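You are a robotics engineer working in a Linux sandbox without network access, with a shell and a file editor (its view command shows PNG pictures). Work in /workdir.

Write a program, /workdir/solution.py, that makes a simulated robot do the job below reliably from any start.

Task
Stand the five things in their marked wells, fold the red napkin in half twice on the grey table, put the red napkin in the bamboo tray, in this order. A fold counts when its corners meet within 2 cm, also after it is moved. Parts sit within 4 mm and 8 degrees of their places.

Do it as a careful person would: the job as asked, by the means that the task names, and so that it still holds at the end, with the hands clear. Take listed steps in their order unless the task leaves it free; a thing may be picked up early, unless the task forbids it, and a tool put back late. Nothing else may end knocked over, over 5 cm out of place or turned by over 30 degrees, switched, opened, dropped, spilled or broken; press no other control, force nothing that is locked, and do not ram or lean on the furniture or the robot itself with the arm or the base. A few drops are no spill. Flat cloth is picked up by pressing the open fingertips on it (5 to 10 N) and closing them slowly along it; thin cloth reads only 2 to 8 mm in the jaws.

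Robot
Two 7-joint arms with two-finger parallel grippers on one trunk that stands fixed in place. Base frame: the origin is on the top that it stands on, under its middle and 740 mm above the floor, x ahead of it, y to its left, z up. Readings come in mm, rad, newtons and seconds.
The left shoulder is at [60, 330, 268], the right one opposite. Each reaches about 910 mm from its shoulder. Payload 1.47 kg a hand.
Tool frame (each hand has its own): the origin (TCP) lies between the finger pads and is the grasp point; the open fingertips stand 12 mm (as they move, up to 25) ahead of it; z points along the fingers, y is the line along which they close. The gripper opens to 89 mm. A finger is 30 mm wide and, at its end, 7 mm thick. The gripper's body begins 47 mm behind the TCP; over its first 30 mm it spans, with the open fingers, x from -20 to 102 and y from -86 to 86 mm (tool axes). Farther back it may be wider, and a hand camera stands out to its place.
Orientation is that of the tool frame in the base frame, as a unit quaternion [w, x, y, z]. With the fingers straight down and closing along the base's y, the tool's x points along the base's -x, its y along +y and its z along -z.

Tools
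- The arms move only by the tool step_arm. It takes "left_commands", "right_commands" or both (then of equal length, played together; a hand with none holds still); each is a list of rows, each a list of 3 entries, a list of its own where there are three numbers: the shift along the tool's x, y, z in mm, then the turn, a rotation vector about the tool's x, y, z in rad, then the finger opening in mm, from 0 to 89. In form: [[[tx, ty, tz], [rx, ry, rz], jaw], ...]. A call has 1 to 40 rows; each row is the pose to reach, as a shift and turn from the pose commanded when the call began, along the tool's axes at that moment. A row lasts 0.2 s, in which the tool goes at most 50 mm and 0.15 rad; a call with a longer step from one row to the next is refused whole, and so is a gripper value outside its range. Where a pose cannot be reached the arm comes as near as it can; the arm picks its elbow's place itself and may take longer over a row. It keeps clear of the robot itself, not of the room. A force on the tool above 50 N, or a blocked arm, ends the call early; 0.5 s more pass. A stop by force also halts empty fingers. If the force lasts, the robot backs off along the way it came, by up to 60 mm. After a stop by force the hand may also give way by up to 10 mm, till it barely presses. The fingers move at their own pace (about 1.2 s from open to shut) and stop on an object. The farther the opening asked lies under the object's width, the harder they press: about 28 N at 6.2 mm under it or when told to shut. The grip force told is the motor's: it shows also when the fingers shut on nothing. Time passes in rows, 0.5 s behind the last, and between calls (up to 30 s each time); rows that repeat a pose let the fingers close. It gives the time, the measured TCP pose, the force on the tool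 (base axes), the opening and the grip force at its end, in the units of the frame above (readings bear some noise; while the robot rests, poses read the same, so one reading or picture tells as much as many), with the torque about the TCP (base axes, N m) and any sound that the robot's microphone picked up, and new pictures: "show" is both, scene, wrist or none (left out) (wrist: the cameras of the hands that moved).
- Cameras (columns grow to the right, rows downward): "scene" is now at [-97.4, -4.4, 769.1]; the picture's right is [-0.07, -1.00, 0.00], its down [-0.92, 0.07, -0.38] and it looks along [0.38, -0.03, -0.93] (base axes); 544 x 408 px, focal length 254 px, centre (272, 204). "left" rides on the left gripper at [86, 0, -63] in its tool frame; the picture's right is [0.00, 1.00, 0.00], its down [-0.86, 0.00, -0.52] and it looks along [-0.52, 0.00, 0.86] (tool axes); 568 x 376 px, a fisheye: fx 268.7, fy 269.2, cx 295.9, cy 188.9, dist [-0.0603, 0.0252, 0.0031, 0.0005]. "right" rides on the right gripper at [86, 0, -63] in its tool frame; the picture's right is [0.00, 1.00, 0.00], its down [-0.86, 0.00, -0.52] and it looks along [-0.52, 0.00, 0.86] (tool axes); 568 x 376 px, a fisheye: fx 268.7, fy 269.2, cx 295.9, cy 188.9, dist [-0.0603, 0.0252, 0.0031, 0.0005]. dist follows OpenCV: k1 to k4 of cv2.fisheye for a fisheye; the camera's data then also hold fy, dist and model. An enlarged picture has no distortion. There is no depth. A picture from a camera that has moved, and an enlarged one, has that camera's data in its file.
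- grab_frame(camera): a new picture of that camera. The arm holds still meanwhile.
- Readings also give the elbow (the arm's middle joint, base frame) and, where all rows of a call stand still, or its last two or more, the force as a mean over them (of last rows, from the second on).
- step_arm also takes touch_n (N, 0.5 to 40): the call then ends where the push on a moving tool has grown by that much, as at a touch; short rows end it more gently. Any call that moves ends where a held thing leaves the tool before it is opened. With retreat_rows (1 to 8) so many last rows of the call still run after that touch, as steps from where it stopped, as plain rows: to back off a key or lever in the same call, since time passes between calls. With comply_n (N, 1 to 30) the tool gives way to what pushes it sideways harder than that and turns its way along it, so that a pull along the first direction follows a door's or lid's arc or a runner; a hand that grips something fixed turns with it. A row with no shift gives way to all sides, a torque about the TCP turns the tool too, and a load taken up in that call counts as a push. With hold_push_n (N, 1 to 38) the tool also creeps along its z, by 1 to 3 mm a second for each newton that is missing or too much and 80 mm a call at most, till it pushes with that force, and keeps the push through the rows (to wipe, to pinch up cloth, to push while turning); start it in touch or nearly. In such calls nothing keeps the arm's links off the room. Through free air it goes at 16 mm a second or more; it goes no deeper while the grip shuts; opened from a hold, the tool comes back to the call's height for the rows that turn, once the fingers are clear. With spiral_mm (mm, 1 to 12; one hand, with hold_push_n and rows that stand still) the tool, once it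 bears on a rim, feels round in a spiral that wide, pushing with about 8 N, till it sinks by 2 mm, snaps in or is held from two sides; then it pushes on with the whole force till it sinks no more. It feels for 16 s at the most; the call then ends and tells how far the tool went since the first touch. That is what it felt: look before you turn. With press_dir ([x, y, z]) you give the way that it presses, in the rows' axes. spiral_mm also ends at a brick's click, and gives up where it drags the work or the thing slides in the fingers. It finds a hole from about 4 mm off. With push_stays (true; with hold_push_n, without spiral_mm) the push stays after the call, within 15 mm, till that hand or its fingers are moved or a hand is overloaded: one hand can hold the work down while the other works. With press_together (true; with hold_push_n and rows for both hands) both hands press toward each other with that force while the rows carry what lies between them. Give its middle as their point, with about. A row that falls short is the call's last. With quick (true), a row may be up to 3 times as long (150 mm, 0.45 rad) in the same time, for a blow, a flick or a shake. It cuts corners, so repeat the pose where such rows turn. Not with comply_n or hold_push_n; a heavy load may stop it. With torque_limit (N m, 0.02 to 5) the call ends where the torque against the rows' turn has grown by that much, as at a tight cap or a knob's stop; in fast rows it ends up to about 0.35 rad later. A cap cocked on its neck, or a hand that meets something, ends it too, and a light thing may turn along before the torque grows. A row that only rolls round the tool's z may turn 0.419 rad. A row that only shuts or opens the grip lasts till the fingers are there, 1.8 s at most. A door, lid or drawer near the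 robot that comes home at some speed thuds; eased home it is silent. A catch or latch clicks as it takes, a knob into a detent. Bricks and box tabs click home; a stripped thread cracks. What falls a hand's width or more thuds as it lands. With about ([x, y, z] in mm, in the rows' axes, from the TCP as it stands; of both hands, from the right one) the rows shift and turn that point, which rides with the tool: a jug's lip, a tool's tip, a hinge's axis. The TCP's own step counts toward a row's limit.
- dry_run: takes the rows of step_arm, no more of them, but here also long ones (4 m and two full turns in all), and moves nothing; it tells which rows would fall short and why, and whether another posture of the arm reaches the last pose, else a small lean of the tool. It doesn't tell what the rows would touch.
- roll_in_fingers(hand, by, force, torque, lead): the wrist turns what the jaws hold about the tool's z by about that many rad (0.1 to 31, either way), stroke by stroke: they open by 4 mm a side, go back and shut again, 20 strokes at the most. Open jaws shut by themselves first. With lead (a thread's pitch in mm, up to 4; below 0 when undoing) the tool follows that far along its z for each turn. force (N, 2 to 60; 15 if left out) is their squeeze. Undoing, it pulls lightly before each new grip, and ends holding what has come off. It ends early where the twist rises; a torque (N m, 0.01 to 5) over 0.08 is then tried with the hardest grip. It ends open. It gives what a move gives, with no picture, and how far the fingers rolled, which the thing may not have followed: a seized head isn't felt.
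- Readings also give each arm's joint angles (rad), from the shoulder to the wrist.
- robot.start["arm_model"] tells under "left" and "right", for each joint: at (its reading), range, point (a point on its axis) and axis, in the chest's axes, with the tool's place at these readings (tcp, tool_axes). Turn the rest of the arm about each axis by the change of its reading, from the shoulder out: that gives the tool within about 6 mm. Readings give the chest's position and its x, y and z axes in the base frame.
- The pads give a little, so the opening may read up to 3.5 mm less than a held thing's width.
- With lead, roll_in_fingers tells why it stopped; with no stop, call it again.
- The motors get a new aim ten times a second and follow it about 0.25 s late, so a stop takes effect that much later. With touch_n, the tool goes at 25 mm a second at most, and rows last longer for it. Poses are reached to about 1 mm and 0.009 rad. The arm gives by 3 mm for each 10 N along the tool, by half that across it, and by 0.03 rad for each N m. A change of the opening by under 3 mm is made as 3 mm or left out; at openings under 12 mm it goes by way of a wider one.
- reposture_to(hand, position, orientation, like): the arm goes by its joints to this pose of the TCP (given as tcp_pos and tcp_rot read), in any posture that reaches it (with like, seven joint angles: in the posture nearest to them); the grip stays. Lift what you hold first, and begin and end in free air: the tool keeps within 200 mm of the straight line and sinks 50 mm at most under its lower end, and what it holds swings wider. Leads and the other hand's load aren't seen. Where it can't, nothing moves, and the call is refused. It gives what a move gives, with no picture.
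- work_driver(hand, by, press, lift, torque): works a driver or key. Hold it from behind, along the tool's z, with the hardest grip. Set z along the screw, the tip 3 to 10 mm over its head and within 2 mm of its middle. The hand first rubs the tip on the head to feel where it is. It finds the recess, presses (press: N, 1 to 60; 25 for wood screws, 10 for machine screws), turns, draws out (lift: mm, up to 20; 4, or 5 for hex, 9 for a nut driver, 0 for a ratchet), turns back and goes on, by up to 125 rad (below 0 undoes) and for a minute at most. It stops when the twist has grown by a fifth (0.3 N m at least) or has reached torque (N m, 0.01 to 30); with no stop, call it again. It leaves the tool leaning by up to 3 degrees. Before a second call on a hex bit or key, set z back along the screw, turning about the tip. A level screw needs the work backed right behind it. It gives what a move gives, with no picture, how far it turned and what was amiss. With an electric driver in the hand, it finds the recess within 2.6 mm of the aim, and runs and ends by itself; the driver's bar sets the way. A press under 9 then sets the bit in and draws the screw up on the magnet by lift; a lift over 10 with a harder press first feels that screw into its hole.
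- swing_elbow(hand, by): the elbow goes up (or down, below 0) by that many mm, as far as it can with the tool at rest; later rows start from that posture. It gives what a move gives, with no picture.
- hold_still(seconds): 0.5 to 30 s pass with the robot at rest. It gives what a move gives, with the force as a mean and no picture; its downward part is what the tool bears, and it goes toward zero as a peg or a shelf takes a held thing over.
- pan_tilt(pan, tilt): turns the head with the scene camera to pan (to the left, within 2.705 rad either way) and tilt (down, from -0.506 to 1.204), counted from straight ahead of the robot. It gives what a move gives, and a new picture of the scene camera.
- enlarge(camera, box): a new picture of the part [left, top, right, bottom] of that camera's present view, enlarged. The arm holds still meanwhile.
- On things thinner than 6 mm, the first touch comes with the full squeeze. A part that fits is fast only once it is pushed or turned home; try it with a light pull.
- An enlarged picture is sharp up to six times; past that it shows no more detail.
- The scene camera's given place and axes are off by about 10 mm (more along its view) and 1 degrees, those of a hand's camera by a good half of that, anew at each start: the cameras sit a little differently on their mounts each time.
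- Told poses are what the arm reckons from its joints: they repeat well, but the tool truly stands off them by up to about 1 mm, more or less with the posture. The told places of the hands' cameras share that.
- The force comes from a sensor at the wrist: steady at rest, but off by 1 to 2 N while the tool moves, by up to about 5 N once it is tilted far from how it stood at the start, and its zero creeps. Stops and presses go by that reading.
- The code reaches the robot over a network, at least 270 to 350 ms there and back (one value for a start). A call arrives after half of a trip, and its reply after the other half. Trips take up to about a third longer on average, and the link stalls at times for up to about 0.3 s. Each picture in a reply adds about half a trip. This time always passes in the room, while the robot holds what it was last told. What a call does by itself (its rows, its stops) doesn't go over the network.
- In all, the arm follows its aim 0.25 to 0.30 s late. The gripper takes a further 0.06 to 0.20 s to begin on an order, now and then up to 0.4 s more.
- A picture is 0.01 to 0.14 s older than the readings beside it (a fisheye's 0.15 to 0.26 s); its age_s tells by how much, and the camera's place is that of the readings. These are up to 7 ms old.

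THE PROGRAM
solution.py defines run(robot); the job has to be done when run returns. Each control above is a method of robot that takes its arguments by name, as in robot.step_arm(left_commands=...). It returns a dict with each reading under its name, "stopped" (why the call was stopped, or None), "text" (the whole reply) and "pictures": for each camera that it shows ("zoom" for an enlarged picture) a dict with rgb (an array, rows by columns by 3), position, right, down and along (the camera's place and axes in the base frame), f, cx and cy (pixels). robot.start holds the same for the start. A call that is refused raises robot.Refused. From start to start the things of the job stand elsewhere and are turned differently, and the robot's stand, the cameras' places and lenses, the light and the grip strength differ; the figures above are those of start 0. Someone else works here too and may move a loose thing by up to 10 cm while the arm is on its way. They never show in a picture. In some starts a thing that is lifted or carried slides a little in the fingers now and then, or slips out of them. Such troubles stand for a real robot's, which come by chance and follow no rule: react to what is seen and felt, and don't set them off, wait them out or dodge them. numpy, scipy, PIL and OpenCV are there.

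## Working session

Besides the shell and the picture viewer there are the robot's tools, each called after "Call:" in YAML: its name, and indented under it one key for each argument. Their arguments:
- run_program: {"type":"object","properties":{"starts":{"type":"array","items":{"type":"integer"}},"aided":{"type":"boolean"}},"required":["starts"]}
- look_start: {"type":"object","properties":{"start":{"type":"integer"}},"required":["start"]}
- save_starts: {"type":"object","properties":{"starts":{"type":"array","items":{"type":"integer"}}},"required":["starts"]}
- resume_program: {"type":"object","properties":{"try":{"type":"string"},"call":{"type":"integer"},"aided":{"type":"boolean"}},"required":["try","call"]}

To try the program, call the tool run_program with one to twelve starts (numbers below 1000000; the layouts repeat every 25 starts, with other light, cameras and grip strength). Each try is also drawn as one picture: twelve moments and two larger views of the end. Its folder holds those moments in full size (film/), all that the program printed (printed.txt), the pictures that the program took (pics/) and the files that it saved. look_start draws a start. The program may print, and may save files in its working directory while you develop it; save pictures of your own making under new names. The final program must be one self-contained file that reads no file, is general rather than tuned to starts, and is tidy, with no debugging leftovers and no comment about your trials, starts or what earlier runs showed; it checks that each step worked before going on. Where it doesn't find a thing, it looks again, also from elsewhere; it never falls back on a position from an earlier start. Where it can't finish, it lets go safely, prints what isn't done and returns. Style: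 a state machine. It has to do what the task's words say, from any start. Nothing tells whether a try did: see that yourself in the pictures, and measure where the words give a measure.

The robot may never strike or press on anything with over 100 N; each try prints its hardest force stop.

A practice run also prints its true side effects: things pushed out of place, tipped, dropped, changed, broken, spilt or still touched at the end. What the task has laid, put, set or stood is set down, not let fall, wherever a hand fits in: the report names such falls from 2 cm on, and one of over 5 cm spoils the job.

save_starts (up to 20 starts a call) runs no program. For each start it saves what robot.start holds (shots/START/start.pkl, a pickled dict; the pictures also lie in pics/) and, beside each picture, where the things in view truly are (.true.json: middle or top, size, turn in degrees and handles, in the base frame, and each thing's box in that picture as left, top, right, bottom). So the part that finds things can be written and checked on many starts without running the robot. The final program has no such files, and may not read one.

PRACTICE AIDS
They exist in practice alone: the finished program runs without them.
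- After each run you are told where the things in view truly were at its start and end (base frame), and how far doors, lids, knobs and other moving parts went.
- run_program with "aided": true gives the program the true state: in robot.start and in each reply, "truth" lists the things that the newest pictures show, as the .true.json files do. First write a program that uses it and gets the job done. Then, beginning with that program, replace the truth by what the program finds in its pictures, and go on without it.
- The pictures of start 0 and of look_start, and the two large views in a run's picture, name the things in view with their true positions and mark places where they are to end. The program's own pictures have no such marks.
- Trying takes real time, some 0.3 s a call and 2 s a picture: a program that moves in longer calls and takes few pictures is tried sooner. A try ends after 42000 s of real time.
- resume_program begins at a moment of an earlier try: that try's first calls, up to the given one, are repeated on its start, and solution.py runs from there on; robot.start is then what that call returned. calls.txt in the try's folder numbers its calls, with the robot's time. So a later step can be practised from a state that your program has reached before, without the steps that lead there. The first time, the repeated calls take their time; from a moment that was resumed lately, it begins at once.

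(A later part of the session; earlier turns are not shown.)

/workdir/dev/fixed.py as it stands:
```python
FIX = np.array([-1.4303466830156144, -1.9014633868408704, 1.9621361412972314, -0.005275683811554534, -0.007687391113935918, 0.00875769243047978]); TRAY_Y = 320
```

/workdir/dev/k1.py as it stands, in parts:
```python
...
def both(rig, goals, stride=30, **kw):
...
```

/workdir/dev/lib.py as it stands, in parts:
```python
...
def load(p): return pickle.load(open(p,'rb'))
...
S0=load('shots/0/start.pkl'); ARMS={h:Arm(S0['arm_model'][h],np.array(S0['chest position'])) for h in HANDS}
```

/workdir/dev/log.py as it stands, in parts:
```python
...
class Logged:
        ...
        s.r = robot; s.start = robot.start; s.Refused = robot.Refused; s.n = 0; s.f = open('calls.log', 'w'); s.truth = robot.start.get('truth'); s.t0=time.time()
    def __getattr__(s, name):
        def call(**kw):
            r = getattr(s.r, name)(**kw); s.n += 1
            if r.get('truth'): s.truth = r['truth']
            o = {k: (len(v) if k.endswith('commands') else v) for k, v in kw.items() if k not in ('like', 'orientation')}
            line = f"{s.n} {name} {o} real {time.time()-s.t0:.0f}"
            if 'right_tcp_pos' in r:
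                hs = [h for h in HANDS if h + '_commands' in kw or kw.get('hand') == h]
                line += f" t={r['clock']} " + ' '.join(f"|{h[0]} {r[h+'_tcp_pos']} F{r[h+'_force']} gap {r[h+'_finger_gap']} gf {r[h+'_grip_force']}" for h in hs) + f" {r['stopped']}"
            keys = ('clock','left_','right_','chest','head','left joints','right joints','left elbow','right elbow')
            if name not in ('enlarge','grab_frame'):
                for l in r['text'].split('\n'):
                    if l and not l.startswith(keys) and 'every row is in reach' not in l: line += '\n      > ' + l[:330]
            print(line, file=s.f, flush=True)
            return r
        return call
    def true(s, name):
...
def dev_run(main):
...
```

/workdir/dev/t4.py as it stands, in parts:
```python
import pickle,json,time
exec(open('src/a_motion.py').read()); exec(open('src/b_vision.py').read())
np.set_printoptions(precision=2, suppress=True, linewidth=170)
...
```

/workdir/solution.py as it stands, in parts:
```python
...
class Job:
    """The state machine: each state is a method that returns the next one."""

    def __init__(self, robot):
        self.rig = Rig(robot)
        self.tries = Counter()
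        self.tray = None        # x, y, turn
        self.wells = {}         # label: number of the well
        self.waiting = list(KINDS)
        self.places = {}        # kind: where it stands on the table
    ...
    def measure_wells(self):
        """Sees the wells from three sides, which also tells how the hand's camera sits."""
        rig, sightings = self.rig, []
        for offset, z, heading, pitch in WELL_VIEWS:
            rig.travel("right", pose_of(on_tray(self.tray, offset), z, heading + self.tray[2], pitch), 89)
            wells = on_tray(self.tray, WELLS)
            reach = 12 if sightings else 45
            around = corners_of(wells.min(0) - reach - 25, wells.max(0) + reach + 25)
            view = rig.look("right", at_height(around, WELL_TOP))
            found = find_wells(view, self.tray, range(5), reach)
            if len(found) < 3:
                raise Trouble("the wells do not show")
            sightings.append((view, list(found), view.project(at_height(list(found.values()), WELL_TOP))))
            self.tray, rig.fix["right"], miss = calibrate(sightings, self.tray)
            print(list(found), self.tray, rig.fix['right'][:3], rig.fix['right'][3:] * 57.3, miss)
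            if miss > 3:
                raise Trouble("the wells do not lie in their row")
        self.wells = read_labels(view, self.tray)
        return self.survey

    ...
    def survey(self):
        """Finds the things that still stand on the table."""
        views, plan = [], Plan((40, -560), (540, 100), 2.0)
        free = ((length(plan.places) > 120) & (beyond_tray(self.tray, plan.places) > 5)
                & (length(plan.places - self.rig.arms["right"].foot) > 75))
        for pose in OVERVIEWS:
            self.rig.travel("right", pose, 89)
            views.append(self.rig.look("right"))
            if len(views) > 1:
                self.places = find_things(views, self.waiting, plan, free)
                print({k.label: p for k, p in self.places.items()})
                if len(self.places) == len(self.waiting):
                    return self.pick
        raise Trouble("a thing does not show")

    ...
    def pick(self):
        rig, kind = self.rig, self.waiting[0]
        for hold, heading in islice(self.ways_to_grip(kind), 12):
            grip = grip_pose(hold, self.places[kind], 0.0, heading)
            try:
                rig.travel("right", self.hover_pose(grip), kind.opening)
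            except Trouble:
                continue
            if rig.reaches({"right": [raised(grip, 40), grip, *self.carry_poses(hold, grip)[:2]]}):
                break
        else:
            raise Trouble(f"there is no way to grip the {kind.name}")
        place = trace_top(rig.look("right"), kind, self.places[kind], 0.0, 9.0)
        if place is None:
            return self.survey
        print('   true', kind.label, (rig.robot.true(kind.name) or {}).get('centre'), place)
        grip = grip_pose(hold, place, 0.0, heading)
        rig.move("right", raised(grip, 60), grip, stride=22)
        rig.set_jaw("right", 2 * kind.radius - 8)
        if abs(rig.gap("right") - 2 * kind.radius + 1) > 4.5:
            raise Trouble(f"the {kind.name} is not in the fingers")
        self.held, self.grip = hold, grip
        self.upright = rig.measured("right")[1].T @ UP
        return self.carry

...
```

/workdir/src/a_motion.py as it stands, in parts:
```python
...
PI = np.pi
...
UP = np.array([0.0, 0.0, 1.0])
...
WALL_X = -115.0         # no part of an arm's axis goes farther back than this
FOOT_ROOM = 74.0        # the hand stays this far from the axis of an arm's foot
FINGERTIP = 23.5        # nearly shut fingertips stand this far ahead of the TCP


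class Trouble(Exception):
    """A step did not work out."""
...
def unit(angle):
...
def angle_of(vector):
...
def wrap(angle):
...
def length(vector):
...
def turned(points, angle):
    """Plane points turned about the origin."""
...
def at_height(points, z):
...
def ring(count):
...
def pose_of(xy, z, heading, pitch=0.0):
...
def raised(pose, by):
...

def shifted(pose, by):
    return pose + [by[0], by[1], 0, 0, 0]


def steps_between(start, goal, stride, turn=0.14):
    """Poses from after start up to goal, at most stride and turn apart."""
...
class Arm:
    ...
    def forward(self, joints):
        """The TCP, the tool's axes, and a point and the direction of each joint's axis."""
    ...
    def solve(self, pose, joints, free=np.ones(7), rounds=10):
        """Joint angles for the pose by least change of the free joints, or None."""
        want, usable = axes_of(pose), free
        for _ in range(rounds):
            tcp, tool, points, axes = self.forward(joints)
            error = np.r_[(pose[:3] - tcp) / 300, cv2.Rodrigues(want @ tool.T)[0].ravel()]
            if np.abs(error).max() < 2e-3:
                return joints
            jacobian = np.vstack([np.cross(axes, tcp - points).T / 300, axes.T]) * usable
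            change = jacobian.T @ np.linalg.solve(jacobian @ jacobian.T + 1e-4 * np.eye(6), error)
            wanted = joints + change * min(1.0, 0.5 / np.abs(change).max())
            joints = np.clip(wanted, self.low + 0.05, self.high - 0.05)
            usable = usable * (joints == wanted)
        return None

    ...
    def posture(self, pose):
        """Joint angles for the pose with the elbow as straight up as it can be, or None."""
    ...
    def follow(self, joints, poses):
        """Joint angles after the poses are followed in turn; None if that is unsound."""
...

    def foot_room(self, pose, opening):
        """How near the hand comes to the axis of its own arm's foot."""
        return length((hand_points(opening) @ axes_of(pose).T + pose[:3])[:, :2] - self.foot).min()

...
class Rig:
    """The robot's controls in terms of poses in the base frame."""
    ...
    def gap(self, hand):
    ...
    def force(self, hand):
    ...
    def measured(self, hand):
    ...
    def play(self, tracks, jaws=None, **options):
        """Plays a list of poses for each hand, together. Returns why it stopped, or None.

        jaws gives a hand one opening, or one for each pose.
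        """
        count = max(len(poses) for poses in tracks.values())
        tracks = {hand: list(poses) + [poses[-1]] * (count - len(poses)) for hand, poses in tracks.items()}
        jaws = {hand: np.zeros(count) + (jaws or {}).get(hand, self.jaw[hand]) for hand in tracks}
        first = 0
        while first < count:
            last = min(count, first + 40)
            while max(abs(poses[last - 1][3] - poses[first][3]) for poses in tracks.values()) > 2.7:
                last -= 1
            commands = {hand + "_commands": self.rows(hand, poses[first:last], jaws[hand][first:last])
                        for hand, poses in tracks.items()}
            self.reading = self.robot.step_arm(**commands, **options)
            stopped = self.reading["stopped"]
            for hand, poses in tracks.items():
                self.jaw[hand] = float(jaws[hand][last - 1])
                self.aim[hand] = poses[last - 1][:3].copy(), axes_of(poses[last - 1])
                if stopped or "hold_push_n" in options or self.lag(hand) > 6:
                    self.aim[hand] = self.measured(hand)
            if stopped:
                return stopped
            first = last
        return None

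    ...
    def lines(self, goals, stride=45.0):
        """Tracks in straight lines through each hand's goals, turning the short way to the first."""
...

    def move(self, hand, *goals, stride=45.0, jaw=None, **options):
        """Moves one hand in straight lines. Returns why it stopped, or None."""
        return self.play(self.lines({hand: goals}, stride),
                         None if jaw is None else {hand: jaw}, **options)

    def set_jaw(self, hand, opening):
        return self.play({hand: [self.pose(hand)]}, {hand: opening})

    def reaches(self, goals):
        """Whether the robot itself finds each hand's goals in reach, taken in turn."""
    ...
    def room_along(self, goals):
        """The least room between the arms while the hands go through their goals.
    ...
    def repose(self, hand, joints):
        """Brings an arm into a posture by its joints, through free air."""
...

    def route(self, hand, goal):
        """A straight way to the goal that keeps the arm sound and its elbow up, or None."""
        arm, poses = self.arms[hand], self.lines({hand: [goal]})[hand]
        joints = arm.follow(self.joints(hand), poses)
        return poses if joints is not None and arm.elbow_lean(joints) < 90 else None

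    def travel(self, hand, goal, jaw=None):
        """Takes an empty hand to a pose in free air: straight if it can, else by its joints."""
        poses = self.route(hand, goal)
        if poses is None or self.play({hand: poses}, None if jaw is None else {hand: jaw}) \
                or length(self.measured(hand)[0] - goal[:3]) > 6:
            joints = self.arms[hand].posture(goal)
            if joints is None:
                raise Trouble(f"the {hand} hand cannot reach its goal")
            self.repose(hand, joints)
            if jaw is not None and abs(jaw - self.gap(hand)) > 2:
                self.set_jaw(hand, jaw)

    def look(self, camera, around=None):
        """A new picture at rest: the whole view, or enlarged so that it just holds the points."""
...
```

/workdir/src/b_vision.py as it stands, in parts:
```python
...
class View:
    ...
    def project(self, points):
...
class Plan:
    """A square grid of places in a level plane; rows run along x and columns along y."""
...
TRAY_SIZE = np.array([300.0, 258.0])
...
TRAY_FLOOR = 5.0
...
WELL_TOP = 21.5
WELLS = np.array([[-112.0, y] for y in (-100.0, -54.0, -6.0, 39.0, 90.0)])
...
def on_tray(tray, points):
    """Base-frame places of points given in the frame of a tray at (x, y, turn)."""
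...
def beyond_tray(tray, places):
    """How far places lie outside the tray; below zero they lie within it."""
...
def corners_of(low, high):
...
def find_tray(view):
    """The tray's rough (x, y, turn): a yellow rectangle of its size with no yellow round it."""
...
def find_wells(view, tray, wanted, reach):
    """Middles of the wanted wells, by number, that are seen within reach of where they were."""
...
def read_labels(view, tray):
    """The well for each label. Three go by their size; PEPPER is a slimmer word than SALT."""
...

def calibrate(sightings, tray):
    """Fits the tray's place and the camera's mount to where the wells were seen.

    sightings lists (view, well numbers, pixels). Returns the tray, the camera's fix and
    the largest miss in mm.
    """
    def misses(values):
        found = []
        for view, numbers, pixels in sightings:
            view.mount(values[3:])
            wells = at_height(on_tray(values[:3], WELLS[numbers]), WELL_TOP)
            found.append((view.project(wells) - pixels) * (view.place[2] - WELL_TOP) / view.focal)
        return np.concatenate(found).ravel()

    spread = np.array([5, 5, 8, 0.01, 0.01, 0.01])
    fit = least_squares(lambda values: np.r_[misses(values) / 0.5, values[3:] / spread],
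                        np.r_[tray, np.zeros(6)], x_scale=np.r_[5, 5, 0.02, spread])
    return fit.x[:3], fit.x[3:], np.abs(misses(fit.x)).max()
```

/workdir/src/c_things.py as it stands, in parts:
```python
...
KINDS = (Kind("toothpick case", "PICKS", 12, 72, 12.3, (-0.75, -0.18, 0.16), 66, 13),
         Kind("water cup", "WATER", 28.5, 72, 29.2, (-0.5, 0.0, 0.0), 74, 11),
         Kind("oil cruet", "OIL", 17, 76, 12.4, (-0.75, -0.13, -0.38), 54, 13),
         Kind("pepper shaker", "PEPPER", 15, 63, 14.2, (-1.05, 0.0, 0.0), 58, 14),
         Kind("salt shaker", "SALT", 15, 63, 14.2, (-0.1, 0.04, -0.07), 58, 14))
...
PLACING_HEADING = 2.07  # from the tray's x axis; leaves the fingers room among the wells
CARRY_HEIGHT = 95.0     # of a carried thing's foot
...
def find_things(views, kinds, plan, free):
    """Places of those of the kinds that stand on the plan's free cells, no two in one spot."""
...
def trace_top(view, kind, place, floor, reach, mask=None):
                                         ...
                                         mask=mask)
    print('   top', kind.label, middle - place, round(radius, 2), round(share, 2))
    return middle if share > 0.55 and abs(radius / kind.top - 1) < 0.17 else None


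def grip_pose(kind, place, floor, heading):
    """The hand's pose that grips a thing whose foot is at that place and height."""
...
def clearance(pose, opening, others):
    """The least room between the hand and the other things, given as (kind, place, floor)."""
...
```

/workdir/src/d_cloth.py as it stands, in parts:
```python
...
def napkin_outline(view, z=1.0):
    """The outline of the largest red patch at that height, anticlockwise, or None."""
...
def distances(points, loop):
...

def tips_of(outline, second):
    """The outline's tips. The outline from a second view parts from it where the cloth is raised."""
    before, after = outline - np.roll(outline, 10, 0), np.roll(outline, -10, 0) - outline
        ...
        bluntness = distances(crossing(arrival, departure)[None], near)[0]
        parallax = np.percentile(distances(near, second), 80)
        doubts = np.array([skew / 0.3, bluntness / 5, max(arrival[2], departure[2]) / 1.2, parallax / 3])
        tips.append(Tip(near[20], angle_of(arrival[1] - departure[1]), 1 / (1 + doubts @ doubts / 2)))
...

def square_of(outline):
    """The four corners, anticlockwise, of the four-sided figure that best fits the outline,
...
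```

```bash
cd /workdir && python3 - <<'E'
s=open('src/a_motion.py').read()
s=s.replace("wanted = joints + change * min(1.0, 0.5 / np.abs(change).max())","wanted = joints + change / max(1.0, 2 * np.abs(change).max())")
s=s.replace('''    def foot_room(self''','''    def meets_wall(self, joints, poses):
        """Whether following the poses would swing the elbow back toward the wall."""
        limit = min(WALL_X - 20, self.forward(joints)[2][2:5, 0].min() - 5)
        for pose in poses:
            joints = self.solve(pose, joints)
            if joints is None or self.forward(joints)[2][2:5, 0].min() < limit:
                return joints is not None
        return False

    def foot_room(self''')
s=s.replace('''        count = max(len(poses) for poses in tracks.values())
        tracks = {hand: list(poses) + [poses[-1]] * (count - len(poses)) for hand, poses in tracks.items()}
        jaws =''','''        if any(self.arms[hand].meets_wall(self.joints(hand), poses) for hand, poses in tracks.items()):
            return "an elbow would meet the wall"
        count = max(len(poses) for poses in tracks.values())
        jaws =''')
s=s.replace('''            if stopped:
                return stopped
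            first = last
''','''            if stopped:
                return stopped
            first = last
''')
s=s.replace('''    def move(self, hand, *goals, stride=45.0, jaw=None, **options):
        """Moves one hand in straight lines. Returns why it stopped, or None."""
        return self.play(self.lines({hand: goals}, stride),
                         None if jaw is None else {hand: jaw}, **options)

    def set_jaw(self, hand, opening):
        return self.play({hand: [self.pose(hand)]}, {hand: opening})
''','''    def move(self, goals, stride=45.0, jaw=None):
        """Moves the hands in straight lines through their goals, and checks that they arrive."""
        stopped = self.play(self.lines(goals, stride), None if jaw is None else dict.fromkeys(goals, jaw))
        if stopped or any(length(self.measured(hand)[0] - poses[-1][:3]) > 6 for hand, poses in goals.items()):
            raise Trouble(stopped or "a hand fell short of its goal")

    def feel(self, goals, stride, force):
        """Moves the hands slowly toward their goals. Returns whether they met something."""
        return bool(self.play(self.lines(goals, stride), touch_n=force))

    def set_jaws(self, hands, opening):
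        self.play({hand: [self.pose(hand)] for hand in hands}, dict.fromkeys(hands, opening))
''')
s=s.replace('''            if jaw is not None and abs(jaw - self.gap(hand)) > 2:
                self.set_jaw(hand, jaw)
''','''            if jaw is not None and abs(jaw - self.gap(hand)) > 2:
                self.set_jaws([hand], jaw)
''')
s=s.replace('''    def route(self, hand, goal):''','''    def park_left(self):
        if np.abs(self.joints("left") - LEFT_PARK).max() > 0.3:
            self.repose("left", LEFT_PARK)

    def route(self, hand, goal):''')
s=s.replace('''FINGERTIP = 23.5        # nearly shut fingertips stand this far ahead of the TCP
''','''FINGERTIP = 23.5        # nearly shut fingertips stand this far ahead of the TCP
HOVER = 170.0           # at this height a hand is clear of all that stands on the table
LEFT_PARK = np.array([0, -0.1, -0.8, 2.0, 0, 1.3, -2.0])    # joint angles, clear of the tray
''')
s=s.replace('''def shifted(pose, by):''','''def hovering(pose):
    return raised(pose, max(0.0, HOVER - pose[2]))


def shifted(pose, by):''')
open('src/a_motion.py','w').write(s)

s=open('src/c_things.py').read()
s=s.replace("    print('   top', kind.label, middle - place, round(radius, 2), round(share, 2))\n","")
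s+='''

def approach_pose(grip):
    """From here the hand's camera sees the thing that it is about to grip."""
    return raised(shifted(grip, -25 * unit(grip[3])), 68)


def carry_poses(kind, grip, well, heading):
    """From the grip up, round the robot's trunk, to where the well shows beyond the thing."""
    behind = well - (2.3 * kind.top + 30) * unit(heading)
    return [raised(grip, CARRY_HEIGHT), grip_pose(kind, (max(grip[0], 310), -50), CARRY_HEIGHT, heading),
            grip_pose(kind, behind, CARRY_HEIGHT, heading)]


def ways_to_grip(arm, kind, places, well, placing_heading):
    """Grips by which the thing can be taken to its well, the best first, as (hold, heading)."""
    others = [(other, at, 0.0) for other, at in places.items() if other is not kind]
    rated = []
    for slant, shy in product(np.radians(np.arange(-176, 177, 8)), (0, 4)):
        hold, heading = replace(kind, reach=kind.reach + shy), angle_of(places[kind] - arm.foot) + slant
        grip = grip_pose(hold, places[kind], 0.0, heading)
        room = clearance(grip, kind.opening, others)
        if room > 3 and arm.foot_room(grip, kind.opening) > FOOT_ROOM:
            rated.append((min(room, 20) - 3 * abs(slant - 1.6) - 3 * shy, hold, heading, grip))
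    for _, hold, heading, grip in sorted(rated, key=lambda way: -way[0]):
        stops = [approach_pose(grip), grip, *carry_poses(hold, grip, well, placing_heading)]
        joints = arm.posture(stops[0])
        poses = [pose for a, b in zip(stops, stops[1:]) for pose in steps_between(a, b, 60, 0.3)]
        if joints is not None and arm.follow(joints, poses) is not None:
            yield hold, heading
'''
open('src/c_things.py','w').write(s)

s=open('src/b_vision.py').read()
s=s.replace('''def calibrate(sightings, tray):
    """Fits the tray's place and the camera's mount to where the wells were seen.
''','''def calibrate(sightings, tray, fix, known):
    """Fits the tray's place, and the camera's mount unless it is known, to the wells as seen.
''')
s=s.replace('''    spread = np.array([5, 5, 8, 0.01, 0.01, 0.01])
    fit = least_squares(lambda values: np.r_[misses(values) / 0.5, values[3:] / spread],
                        np.r_[tray, np.zeros(6)], x_scale=np.r_[5, 5, 0.02, spread])
''','''    guess = np.r_[tray, fix]
    spread = np.r_[100, 100, 0.1, np.array([5, 5, 8, 0.01, 0.01, 0.01]) * (0.02 if known else 1)]
    fit = least_squares(lambda values: np.r_[misses(values) / 0.5, (values - guess) / spread],
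                        guess, x_scale=spread)
''')
open('src/b_vision.py','w').write(s)

s=open('src/d_cloth.py').read()
s=s.replace('''def tips_of(outline, second):
    """The outline's tips. The outline from a second view parts from it where the cloth is raised."""''','''def tips_of(outline, others):
    """The outline's tips. The outlines from other views part from it where the cloth is raised."""''')
s=s.replace("parallax = np.percentile(distances(near, second), 80)","parallax = np.mean([distances(near[10:31], other).mean() for other in others])")
s=s.replace("parallax / 3])","parallax / 2])")
open('src/d_cloth.py','w').write(s)
E
cat > src/e_hands.py <<'E'


# ---------------------------------------------------------------- handling cloth

ON_TABLE = 25.5         # the TCP's height when shut fingertips rest on the table
OVER_CLOTH = 33.0
PINCH_OPENING = 40.0
PINCH_FORCE = 7.0
INSET = 27.0            # from a tip to the middle of its pinch
STRIP_X = 322.0         # the middle of the strip along y on which the napkin is spread
HANG = 350.0
WIDEST = 290.0          # between the hands when they stretch the cloth

# A stage gives a pose for each hand that takes part in a move.


def goals_of(*stages):
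    return {hand: [stage[hand] for stage in stages] for hand in stages[0]}


def stretched(stage, apart):
    """The stage with the hands that far apart across the strip, the left one nearer."""
    return {hand: pose_of((STRIP_X + side * apart / 2, stage[hand][1]), *stage[hand][2:])
            for hand, side in zip(HANDS, (-1, 1))}


def lifting_stages(pinches, start):
    """From the pinches up, and round till the cloth hangs across the start of the strip."""
    middle = np.mean([pose[:2] for pose in pinches.values()], axis=0)
    turn, shrink, twists = 0.0, 1.0, dict.fromkeys(pinches, 0.0)
    if len(pinches) == 2:
        span = pinches["left"][:2] - pinches["right"][:2]
        turn = PI / 2 - wrap(angle_of(span) - PI / 2)
        shrink = min(length(span) - 20, 215) / length(span)
        twists = {hand: wrap(2 * (heading - pinches[hand][3] - turn)) / 2
                  for hand, heading in zip(HANDS, (PI / 4, -PI / 4))}
    return [{hand: pose_of(middle + share * ((STRIP_X, start - 40) - middle)
                           + shrink * turned(pose[:2] - middle, share * turn),
                           z, pose[3] + share * (turn + twists[hand]))
             for hand, pose in pinches.items()}
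            for share, z in ((0, 80), (0.2, 170), (0.5, 240), (0.8, 305), (1, HANG))]


def laying_stages(hanging, start):
    """From hanging, down and along the strip, so that the cloth trails behind the hands."""
    return [{hand: pose_of((pose[0], start - run), z, pose[3]) for hand, pose in hanging.items()}
            for run, z in ((0, HANG - 10), (15, 310), (60, 250), (285, 65), (320, OVER_CLOTH))]


def pinch_at(tip, turn=0.0):
    return pose_of(tip.place - INSET * unit(tip.outward), OVER_CLOTH, tip.outward + turn)


def rated_pairs(tips):
    """Pairs of tips, those first that are likeliest to be two corners of one edge."""
    rated = []
    for one, other in combinations(tips, 2):
        spread = abs(wrap(one.outward - other.outward))
        across = length(one.place - other.place) > 335
        worth = (one.trust + 0.1) * (other.trust + 0.1) / (1 + (spread - PI / 2) ** 2) / (1 + 9 * across)
        if length(pinch_at(one)[:2] - pinch_at(other)[:2]) > 130:
            rated.append((worth, one, other))
    return [pair for _, *pair in sorted(rated, key=lambda entry: -entry[0])]


def roomiest(rig, plans):
    """Those of the plans, lists of stages from a pinch on, that the arms can follow; best first."""
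    plans = [[{hand: hovering(pose) for hand, pose in stages[0].items()}, *stages] for stages in plans]
    rooms = [rig.room_along(goals_of(*stages)) for stages in plans]
    return [plans[i] for i in np.argsort(rooms)[::-1] if rooms[i] > 5]


def ways_to_spread(rig, tips, start):
    """Plans for lifting the cloth by two tips, or failing that by one, and laying it out."""
    def plan(pinches):
        stages = [pinches, *lifting_stages(pinches, start)]
        hanging = stretched(stages[-1], WIDEST) if len(pinches) == 2 else stages[-1]
        return [*stages, hanging, *laying_stages(hanging, start)]

    for pair in rated_pairs(tips):
        yield from roomiest(rig, [plan(dict(zip(HANDS, map(pinch_at, order, turns))))
                                  for order in (pair, pair[::-1]) for turns in product((0, PI), repeat=2)])[:2]
    for tip in sorted(tips, key=lambda tip: -tip.trust):
        yield from roomiest(rig, [plan({hand: pinch_at(tip, turn)})
                                  for hand in HANDS for turn in (0, PI, PI / 2, -PI / 2)])[:2]


def take_up_position(rig, plans):
    """Brings the hands over the pinches of the first plan that the robot can carry out."""
    for stages in islice(plans, 10):
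        try:
            rig.park_left()
            rig.travel("right", stages[0].get("right", LOOKOUTS[0]), PINCH_OPENING)
            if "left" in stages[0]:
                rig.travel("left", stages[0]["left"], PINCH_OPENING)
        except Trouble:
            continue
        if rig.reaches(goals_of(*stages)):
            return stages[1:]
    raise Trouble("there is no way to take hold of the napkin")


def pinch_cloth(rig, pinches, opening=PINCH_OPENING):
    """Presses the open fingertips on the cloth and shuts them along it."""
    rig.move(goals_of({hand: raised(pose, 25) for hand, pose in pinches.items()}, pinches), 25, opening)
    openings = [opening] * 7 + list(np.linspace(opening, 0, 12)) + [0] * 2
    rig.play({hand: [rig.pose(hand)] * len(openings) for hand in pinches},
             dict.fromkeys(pinches, openings), hold_push_n=PINCH_FORCE)
    check_hold(rig, pinches)


def check_hold(rig, hands):
    for hand in hands:
        if not 0.8 < rig.gap(hand) < 16:
            raise Trouble(f"the {hand} hand does not hold the napkin")


def carry_cloth(rig, stages, stride):
    rig.move(goals_of(*stages), stride)
    check_hold(rig, stages[0])


def release_cloth(rig, hands, opening=30.0):
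    """Opens the fingers and lifts them off."""
    rig.set_jaws(hands, opening)
    rig.move({hand: [raised(rig.pose(hand), 30), hovering(rig.pose(hand))] for hand in hands}, 20)
E
cat > src/f_job.py <<'E'


# ---------------------------------------------------------------- the job

# Poses of the right hand from which its camera looks.
LOOKOUTS = np.array([[323, -200, 315, PI, 0.3], [450, -80, 320, PI, 0.54], [323, 100, 315, PI, 0.3]])
OVERVIEWS = np.array([[510, -330, 250, 2.85, 0.92], [440, -540, 260, 2.05, 0.92],
                      [450, -100, 260, -2.1, 0.92]])
WELL_VIEWS = (((-50, -20), 130, -0.3, 0.0), ((-90, -60), 140, 1.7, 0.6), ((-10, -40), 170, 2.97, 0.54))

MOST_TROUBLES = 14
MOST_SPREADS = 12


class Job:
    """The state machine: each state is a method that returns the next one."""

    def __init__(self, robot):
        self.rig = Rig(robot)
        self.troubles = 0
        self.tray = None                # x, y, turn
        self.wells = {}                 # label: number of its well
        self.waiting = list(KINDS)      # the things that are not in their wells yet
        self.places = {}                # kind: where it stands on the table
        self.held = None                # the thing in the right hand
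        self.grip = None                # the pose in which it was gripped
        self.upright = None             # its axis, in the tool frame
        self.spreads = 0
        self.folds = 0                  # that the napkin was seen to have
        self.tips = []
        self.corners = None             # of the napkin's outline, once that has four sides
        self.stowed = False

    def run(self):
        state = self.locate_tray
        while state:
            try:
                state = state()
            except (Trouble, self.rig.robot.Refused) as trouble:
                print("Trouble:", trouble)
                self.troubles += 1
                state = self.recover if self.troubles <= MOST_TROUBLES + 2 else None
        self.report()

    def report(self):
        undone = [f"the {kind.name} is not in its well" for kind in self.waiting]
        undone += ["the napkin is not folded twice"] * (self.folds < 2)
        undone += ["the napkin is not in the tray"] * (not self.stowed)
        print("Not done: " + "; ".join(undone) + "." if undone else "The job is done.")

    # ---- after trouble

    def recover(self):
        """Sets down what the hands hold, lifts them clear, and starts over from looking."""
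        rig = self.rig
        if self.held and self.still_held():
            self.put_back()
        self.held = None
        pinching = [hand for hand in HANDS if 0.8 < rig.gap(hand) < 16]
        if pinching:
            rig.feel({hand: [raised(rig.pose(hand), OVER_CLOTH + 10 - rig.pose(hand)[2])]
                      for hand in pinching}, 5, 5)
        for hand in HANDS:
            if rig.gap(hand) < 80:
                rig.set_jaws([hand], min(89.0, max(30.0, rig.gap(hand) + 14)))
        rig.play(rig.lines({hand: [hovering(rig.pose(hand))] for hand in HANDS}, 25))
        return self.locate_tray if self.troubles < MOST_TROUBLES else None

    def still_held(self):
        return abs(self.rig.gap("right") - 2 * self.held.radius + 1) < 4.5

    def put_back(self):
        """Stands the held thing where it was taken from."""
        rig, pose = self.rig, self.rig.pose("right")
        way = carry_poses(self.held, self.grip, self.well_of(self.held), pose[3])
        lifted = raised(pose, max(0.0, way[0][2] - pose[2]))
        by_the_middle = [way[1]] if pose[1] > way[1][1] else []
        rig.move({"right": [lifted, *by_the_middle, way[0], raised(self.grip, 30)]}, 30)
        rig.feel({"right": [raised(self.grip, -8)]}, 3, 3)

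    # ---- the tray

    def locate_tray(self):
        self.rig.park_left()
        for pose in (*LOOKOUTS[::-1], *OVERVIEWS):
            self.rig.travel("right", pose, 89)
            tray = find_tray(self.rig.look("right"))
            if tray is not None:
                self.tray = tray
                return self.measure_wells if self.waiting else self.survey_napkin
        raise Trouble("the tray does not show")

    def measure_wells(self):
        """Sees the empty wells from three sides, which also tells how the hand's camera sits."""
        rig, sightings, fix = self.rig, [], self.rig.fix["right"]
        empty = [self.wells[kind.label] for kind in self.waiting] if self.wells else list(range(5))
        for offset, z, heading, pitch in WELL_VIEWS:
            pose = pose_of(on_tray(self.tray, offset), z, heading + self.tray[2], pitch)
            rig.travel("right", hovering(pose) if len(empty) < 5 else pose, 89)
            wells, reach = on_tray(self.tray, WELLS), 14 if sightings or self.wells else 35
            around = corners_of(wells.min(0) - reach - 25, wells.max(0) + reach + 25)
            view = rig.look("right", at_height(around, WELL_TOP))
            found = find_wells(view, self.tray, empty, reach)
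            if len(found) >= (1 if self.wells else 3):
                sightings.append((view, list(found), view.project(at_height(list(found.values()), WELL_TOP))))
                self.tray, rig.fix["right"], miss = calibrate(sightings, self.tray, fix, bool(self.wells))
                if miss > 3:
                    rig.fix["right"] = fix
                    raise Trouble("the wells do not lie in their row")
        if len(sightings) < (1 if self.wells else 3):
            raise Trouble("the wells do not show")
        self.wells = self.wells or read_labels(view, self.tray)
        return self.survey_things

    def well_of(self, kind):
        return on_tray(self.tray, WELLS[self.wells[kind.label]])

    # ---- the five things

    def survey_things(self):
        """Finds the things that still stand on the table."""
        views, plan = [], Plan((40, -560), (540, 100), 2.0)
        free = ((length(plan.places) > 120) & (beyond_tray(self.tray, plan.places) > 5)
                & (length(plan.places - self.rig.arms["right"].foot) > 75))
        for pose in (*OVERVIEWS, *LOOKOUTS[:2]):
            self.rig.travel("right", pose, 89)
            views.append(self.rig.look("right"))
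            if len(views) > 1:
                self.places = find_things(views, self.waiting, plan, free)
                if len(self.places) == len(self.waiting):
                    break
        if not self.places:
            raise Trouble(f"the {self.waiting[0].name} does not show")
        return self.pick

    def approach(self):
        """Brings the open hand near a thing that it can grip. Returns its kind, hold and heading."""
        rig, placing = self.rig, PLACING_HEADING + self.tray[2]
        for kind, place in self.places.items():
            ways = ways_to_grip(rig.arms["right"], kind, self.places, self.well_of(kind), placing)
            for hold, heading in islice(ways, 12):
                grip = grip_pose(hold, place, 0.0, heading)
                try:
                    rig.travel("right", approach_pose(grip), kind.opening)
                except Trouble:
                    continue
                carry = carry_poses(hold, grip, self.well_of(kind), placing)
                if rig.reaches({"right": [raised(grip, 40), grip, *carry[:2]]}):
                    return kind, hold, heading
        raise Trouble("there is no way to grip a thing")

    def pick(self):
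        rig = self.rig
        kind, hold, heading = self.approach()
        place = trace_top(rig.look("right"), kind, self.places[kind], 0.0, 9.0)
        if place is None:
            raise Trouble(f"the {kind.name} is not where it was seen")
        self.grip = grip_pose(hold, place, 0.0, heading)
        rig.move({"right": [raised(self.grip, 60), self.grip]}, 22)
        rig.set_jaws(["right"], 2 * kind.radius - 8)
        self.held, self.upright = hold, rig.measured("right")[1].T @ UP
        if not self.still_held():
            raise Trouble(f"the {kind.name} is not in the fingers")
        return self.carry

    def carry(self):
        way = carry_poses(self.held, self.grip, self.well_of(self.held), PLACING_HEADING + self.tray[2])
        self.rig.move({"right": way}, 35)
        if not self.still_held():
            raise Trouble(f"the {self.held.name} has left the fingers")
        return self.place

    def aim_at_well(self):
        """The pose that has the held thing's foot over its well, from one picture of both."""
        rig, kind = self.rig, self.held
        number, pose = self.wells[kind.label], rig.pose("right")
        top = pose[:2] + kind.reach * unit(pose[3])
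        view = rig.look("right", np.vstack([
            at_height(top + ring(8) * (kind.top + 10), CARRY_HEIGHT + kind.height),
            at_height(self.well_of(kind) + ring(8) * (kind.top + 20), WELL_TOP)]))
        well = find_wells(view, self.tray, [number], 6).get(number)
        top = trace_top(view, kind, top, CARRY_HEIGHT, 6.0, np.ones(view.rgb.shape[:2], np.float32))
        if well is None or top is None:
            raise Trouble(f"the {kind.name} and its well do not both show")
        self.tray[:2] += well - self.well_of(kind)
        foot = top - kind.height * (rig.measured("right")[1] @ self.upright)[:2]
        return shifted(pose, well - foot)

    def place(self):
        """Lowers the thing by touch; where it meets the rim, it is tried a little to each side."""
        rig, kind, above = self.rig, self.held, self.aim_at_well()
        low = raised(above, WELL_TOP + 8 - CARRY_HEIGHT)
        seat = raised(above, TRAY_FLOOR - CARRY_HEIGHT)
        rig.move({"right": [above, raised(low, 10)]}, 25)
        for offset in ((0, 0), *(2.0 * ring(6))):
            rig.move({"right": [shifted(low, offset)]}, 5)
            rig.feel({"right": [raised(shifted(seat, offset), -4)]}, 2.5, 3)
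            if not self.still_held():
                raise Trouble(f"the {kind.name} has left the fingers")
            if rig.measured("right")[0][2] - seat[2] < 8:
                rig.set_jaws(["right"], 2 * kind.radius + 12)
                rig.move({"right": [shifted(above, offset)]}, 25)
                return self.check_seat
            rig.move({"right": [shifted(low, offset)]}, 10)
        raise Trouble(f"the {kind.name} does not go into its well")

    def check_seat(self):
        """Looks for the thing's top over its well, from farther back if it does not show."""
        rig, kind, self.held = self.rig, self.held, None
        pose = rig.pose("right")
        for back, up in ((0, 0), (40, 20), (20, 70)):
            rig.travel("right", raised(shifted(pose, -back * unit(pose[3])), up), 89 if back else None)
            top = trace_top(rig.look("right"), kind, self.well_of(kind), TRAY_FLOOR, 5.0)
            if top is not None and length(top - self.well_of(kind)) < 5:
                self.waiting = [other for other in self.waiting if other.name != kind.name]
                return self.survey_things if self.waiting else self.survey_napkin
        raise Trouble(f"the {kind.name} does not show in its well")

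    # ---- the napkin

    def napkin_outlines(self, count):
        """The napkin's outline from that many sides."""
        self.rig.park_left()
        outlines = []
        for pose in (*LOOKOUTS, *OVERVIEWS):
            self.rig.travel("right", pose, 89)
            outline = napkin_outline(self.rig.look("right"))
            outlines += [] if outline is None else [outline]
            if len(outlines) == count:
                return outlines
        raise Trouble("the napkin does not show")

    def survey_napkin(self):
        outlines = self.napkin_outlines(3)
        self.folds = 0
        self.corners, stray = square_of(outlines[1])
        sides = length(self.corners - np.roll(self.corners, 1, 0))
        if stray < 9 and sides.min() > max(250, 0.95 * sides.max()):
            return self.fold_once
        self.tips = tips_of(outlines[1], outlines[::2])
        return self.spread if self.spreads < MOST_SPREADS else None

    def spread(self):
        """Hangs the napkin from two of its tips, pulls it taut and lays it out on the table."""
        rig = self.rig
        self.spreads += 1
        start = min(75.0, on_tray(self.tray, corners_of(-TRAY_SIZE / 2, TRAY_SIZE / 2))[:, 1].min() - 25)
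        pinches = take_up_position(rig, ways_to_spread(rig, self.tips, start))[0]
        pinch_cloth(rig, pinches)
        stages = lifting_stages(pinches, start)
        carry_cloth(rig, stages, 30)
        hanging = stages[-1]
        if len(pinches) == 2:
            rig.feel(goals_of(stretched(hanging, WIDEST)), 2.5, 3.5)
            hanging = stretched(hanging, rig.pose("right")[0] - rig.pose("left")[0] - 8)
        carry_cloth(rig, [hanging, *laying_stages(hanging, start)], 25)
        release_cloth(rig, pinches)
        return self.survey_napkin

    def fold_once(self):
        return None


def run(robot):
    Job(robot).run()
E
cat > dev/trace.py <<'E'
# dev: traces states and key functions
def _wrap_state(name):
    f = getattr(Job, name)
    def g(self, *a):
        self.rig.tag = name; print('STATE', name, self.rig.reading['clock'], 'call', self.rig.robot.n)
        return f(self, *a)
    g.__name__ = name; setattr(Job, name, g)
for _n in 'recover locate_tray measure_wells survey_things pick carry place check_seat survey_napkin spread fold_once fold_again check_fold stow check_tray'.split():
    if hasattr(Job, _n): _wrap_state(_n)
def _truth(robot):
    t = robot.true('red napkin')
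    return None if t is None else np.array(t['own_corners'])
_outl = Job.napkin_outlines
def _outl2(self, count):
    o = _outl(self, count); t = self.rig.robot.true('red napkin')
    if t: print('   TRUE', np.array(t['own_corners']).astype(int).tolist(), t['lies_open'], 'top', t['top_z'])
    sq, stray = square_of(o[len(o) // 2]); print('   square', sq.round().astype(int).tolist(), 'sides', length(sq - np.roll(sq, 1, 0)).round(), 'stray', round(stray, 1))
    self.rig.robot.nap = t
    return o
Job.napkin_outlines = _outl2
_pinch = pinch_cloth
def pinch_cloth(rig, pinches, *a, **k):
    t = getattr(rig.robot, 'nap', None)
    if isinstance(t, dict):
        c = np.array(t['own_corners'])
        print('   pinch', {h: (p[:2].round().tolist(), round(p[3], 1), 'corner', int(length(c[:, :2] - p[:2]).argmin()), round(length(c[:, :2] - p[:2]).min())) for h, p in pinches.items()})
    try: _pinch(rig, pinches, *a, **k)
    finally: print('   pinched', [(rig.measured(h)[0][2].round(1), rig.gap(h)) for h in pinches])
_feel = Rig.feel
def _feel2(self, goals, *a):
    r = _feel(self, goals, *a)
    print('   feel', r, [(self.measured(h)[0].round(1).tolist(), round(self.measured(h)[0][2] - goals[h][-1][2], 1), self.force(h).tolist()) for h in goals]); return r
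Rig.feel = _feel2
_tt = trace_top
def trace_top(view, kind, place, floor, *a):
    r = _tt(view, kind, place, floor, *a); print('   top', kind.label, floor, None if r is None else r - place); return r
def main(robot):
    job = Job(robot)
    if robot.start['clock'] > 5:
        job.rig.fix['right'] = FIX; job.waiting = []; job.tray = np.array([300.5, TRAY_Y, 0.]); job.wells = {'x': 0}
        job.locate_tray = RESUME(job) if 'RESUME' in globals() else job.locate_tray
    job.run()
run = dev_run(main)
E
sed -i 's/def __getattr__(s, name):/nap = None\n    def __getattr__(s, name):/' dev/log.py
sed -i 's/^MOST_SPREADS = 12/MOST_SPREADS = 5/' src/f_job.py
python3 build.py dev/log.py dev/fixed.py dev/trace.py && python3 - <<'E'
exec(open('dev/lib.py').read())
class R: start=S0
rig=Rig(R)
for p in LOOKOUTS: print(ARMS['right'].posture(p))
V=load('runs/018_start5/views.pkl')
for k in (0,2):
    o=[napkin_outline(view(d)) for d in V[k:k+2]]
    tips=tips_of(o[0],o[1:])
    t=time.time(); W=list(islice(ways_to_spread(rig,tips,75),3)); print(time.time()-t,[w[1] for w in W])
print(find_tray(view(V[0])))
E
```

```text
1344 lines
[ 0.37 -0.39  0.    2.15  0.11  1.67 -2.78]
[ 0.44  0.39  0.    1.28  0.24  1.97 -2.67]
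[ 0.91  0.24  0.    1.49  0.23  1.6  -2.25]
1.8756294250488281 [{'left': array([166.3 ,  54.53,  33.  ,   5.42,   0.  ]), 'right': array([323.86, -51.52,  33.  ,  -0.37,   0.  ])}, {'left': array([166.3 ,  54.53,  33.  ,   5.42,   0.  ]), 'right': array([290.63, -86.01,  33.  ,  -1.54,   0.  ])}, {'left': array([161.98,  -2.  ,  33.  ,   0.04,   0.  ]), 'right': array([290.63, -86.01,  33.  ,  -1.54,   0.  ])}]
1.250866413116455 [{'right': array([ 45.45, 193.92,  33.  ,   1.23,   0.  ])}, {'right': array([ 45.45, 193.92,  33.  ,   5.94,   0.  ])}, {'right': array([204.21, 147.07,  33.  ,  -1.7 ,   0.  ])}]
[305. 310.   0.]
```

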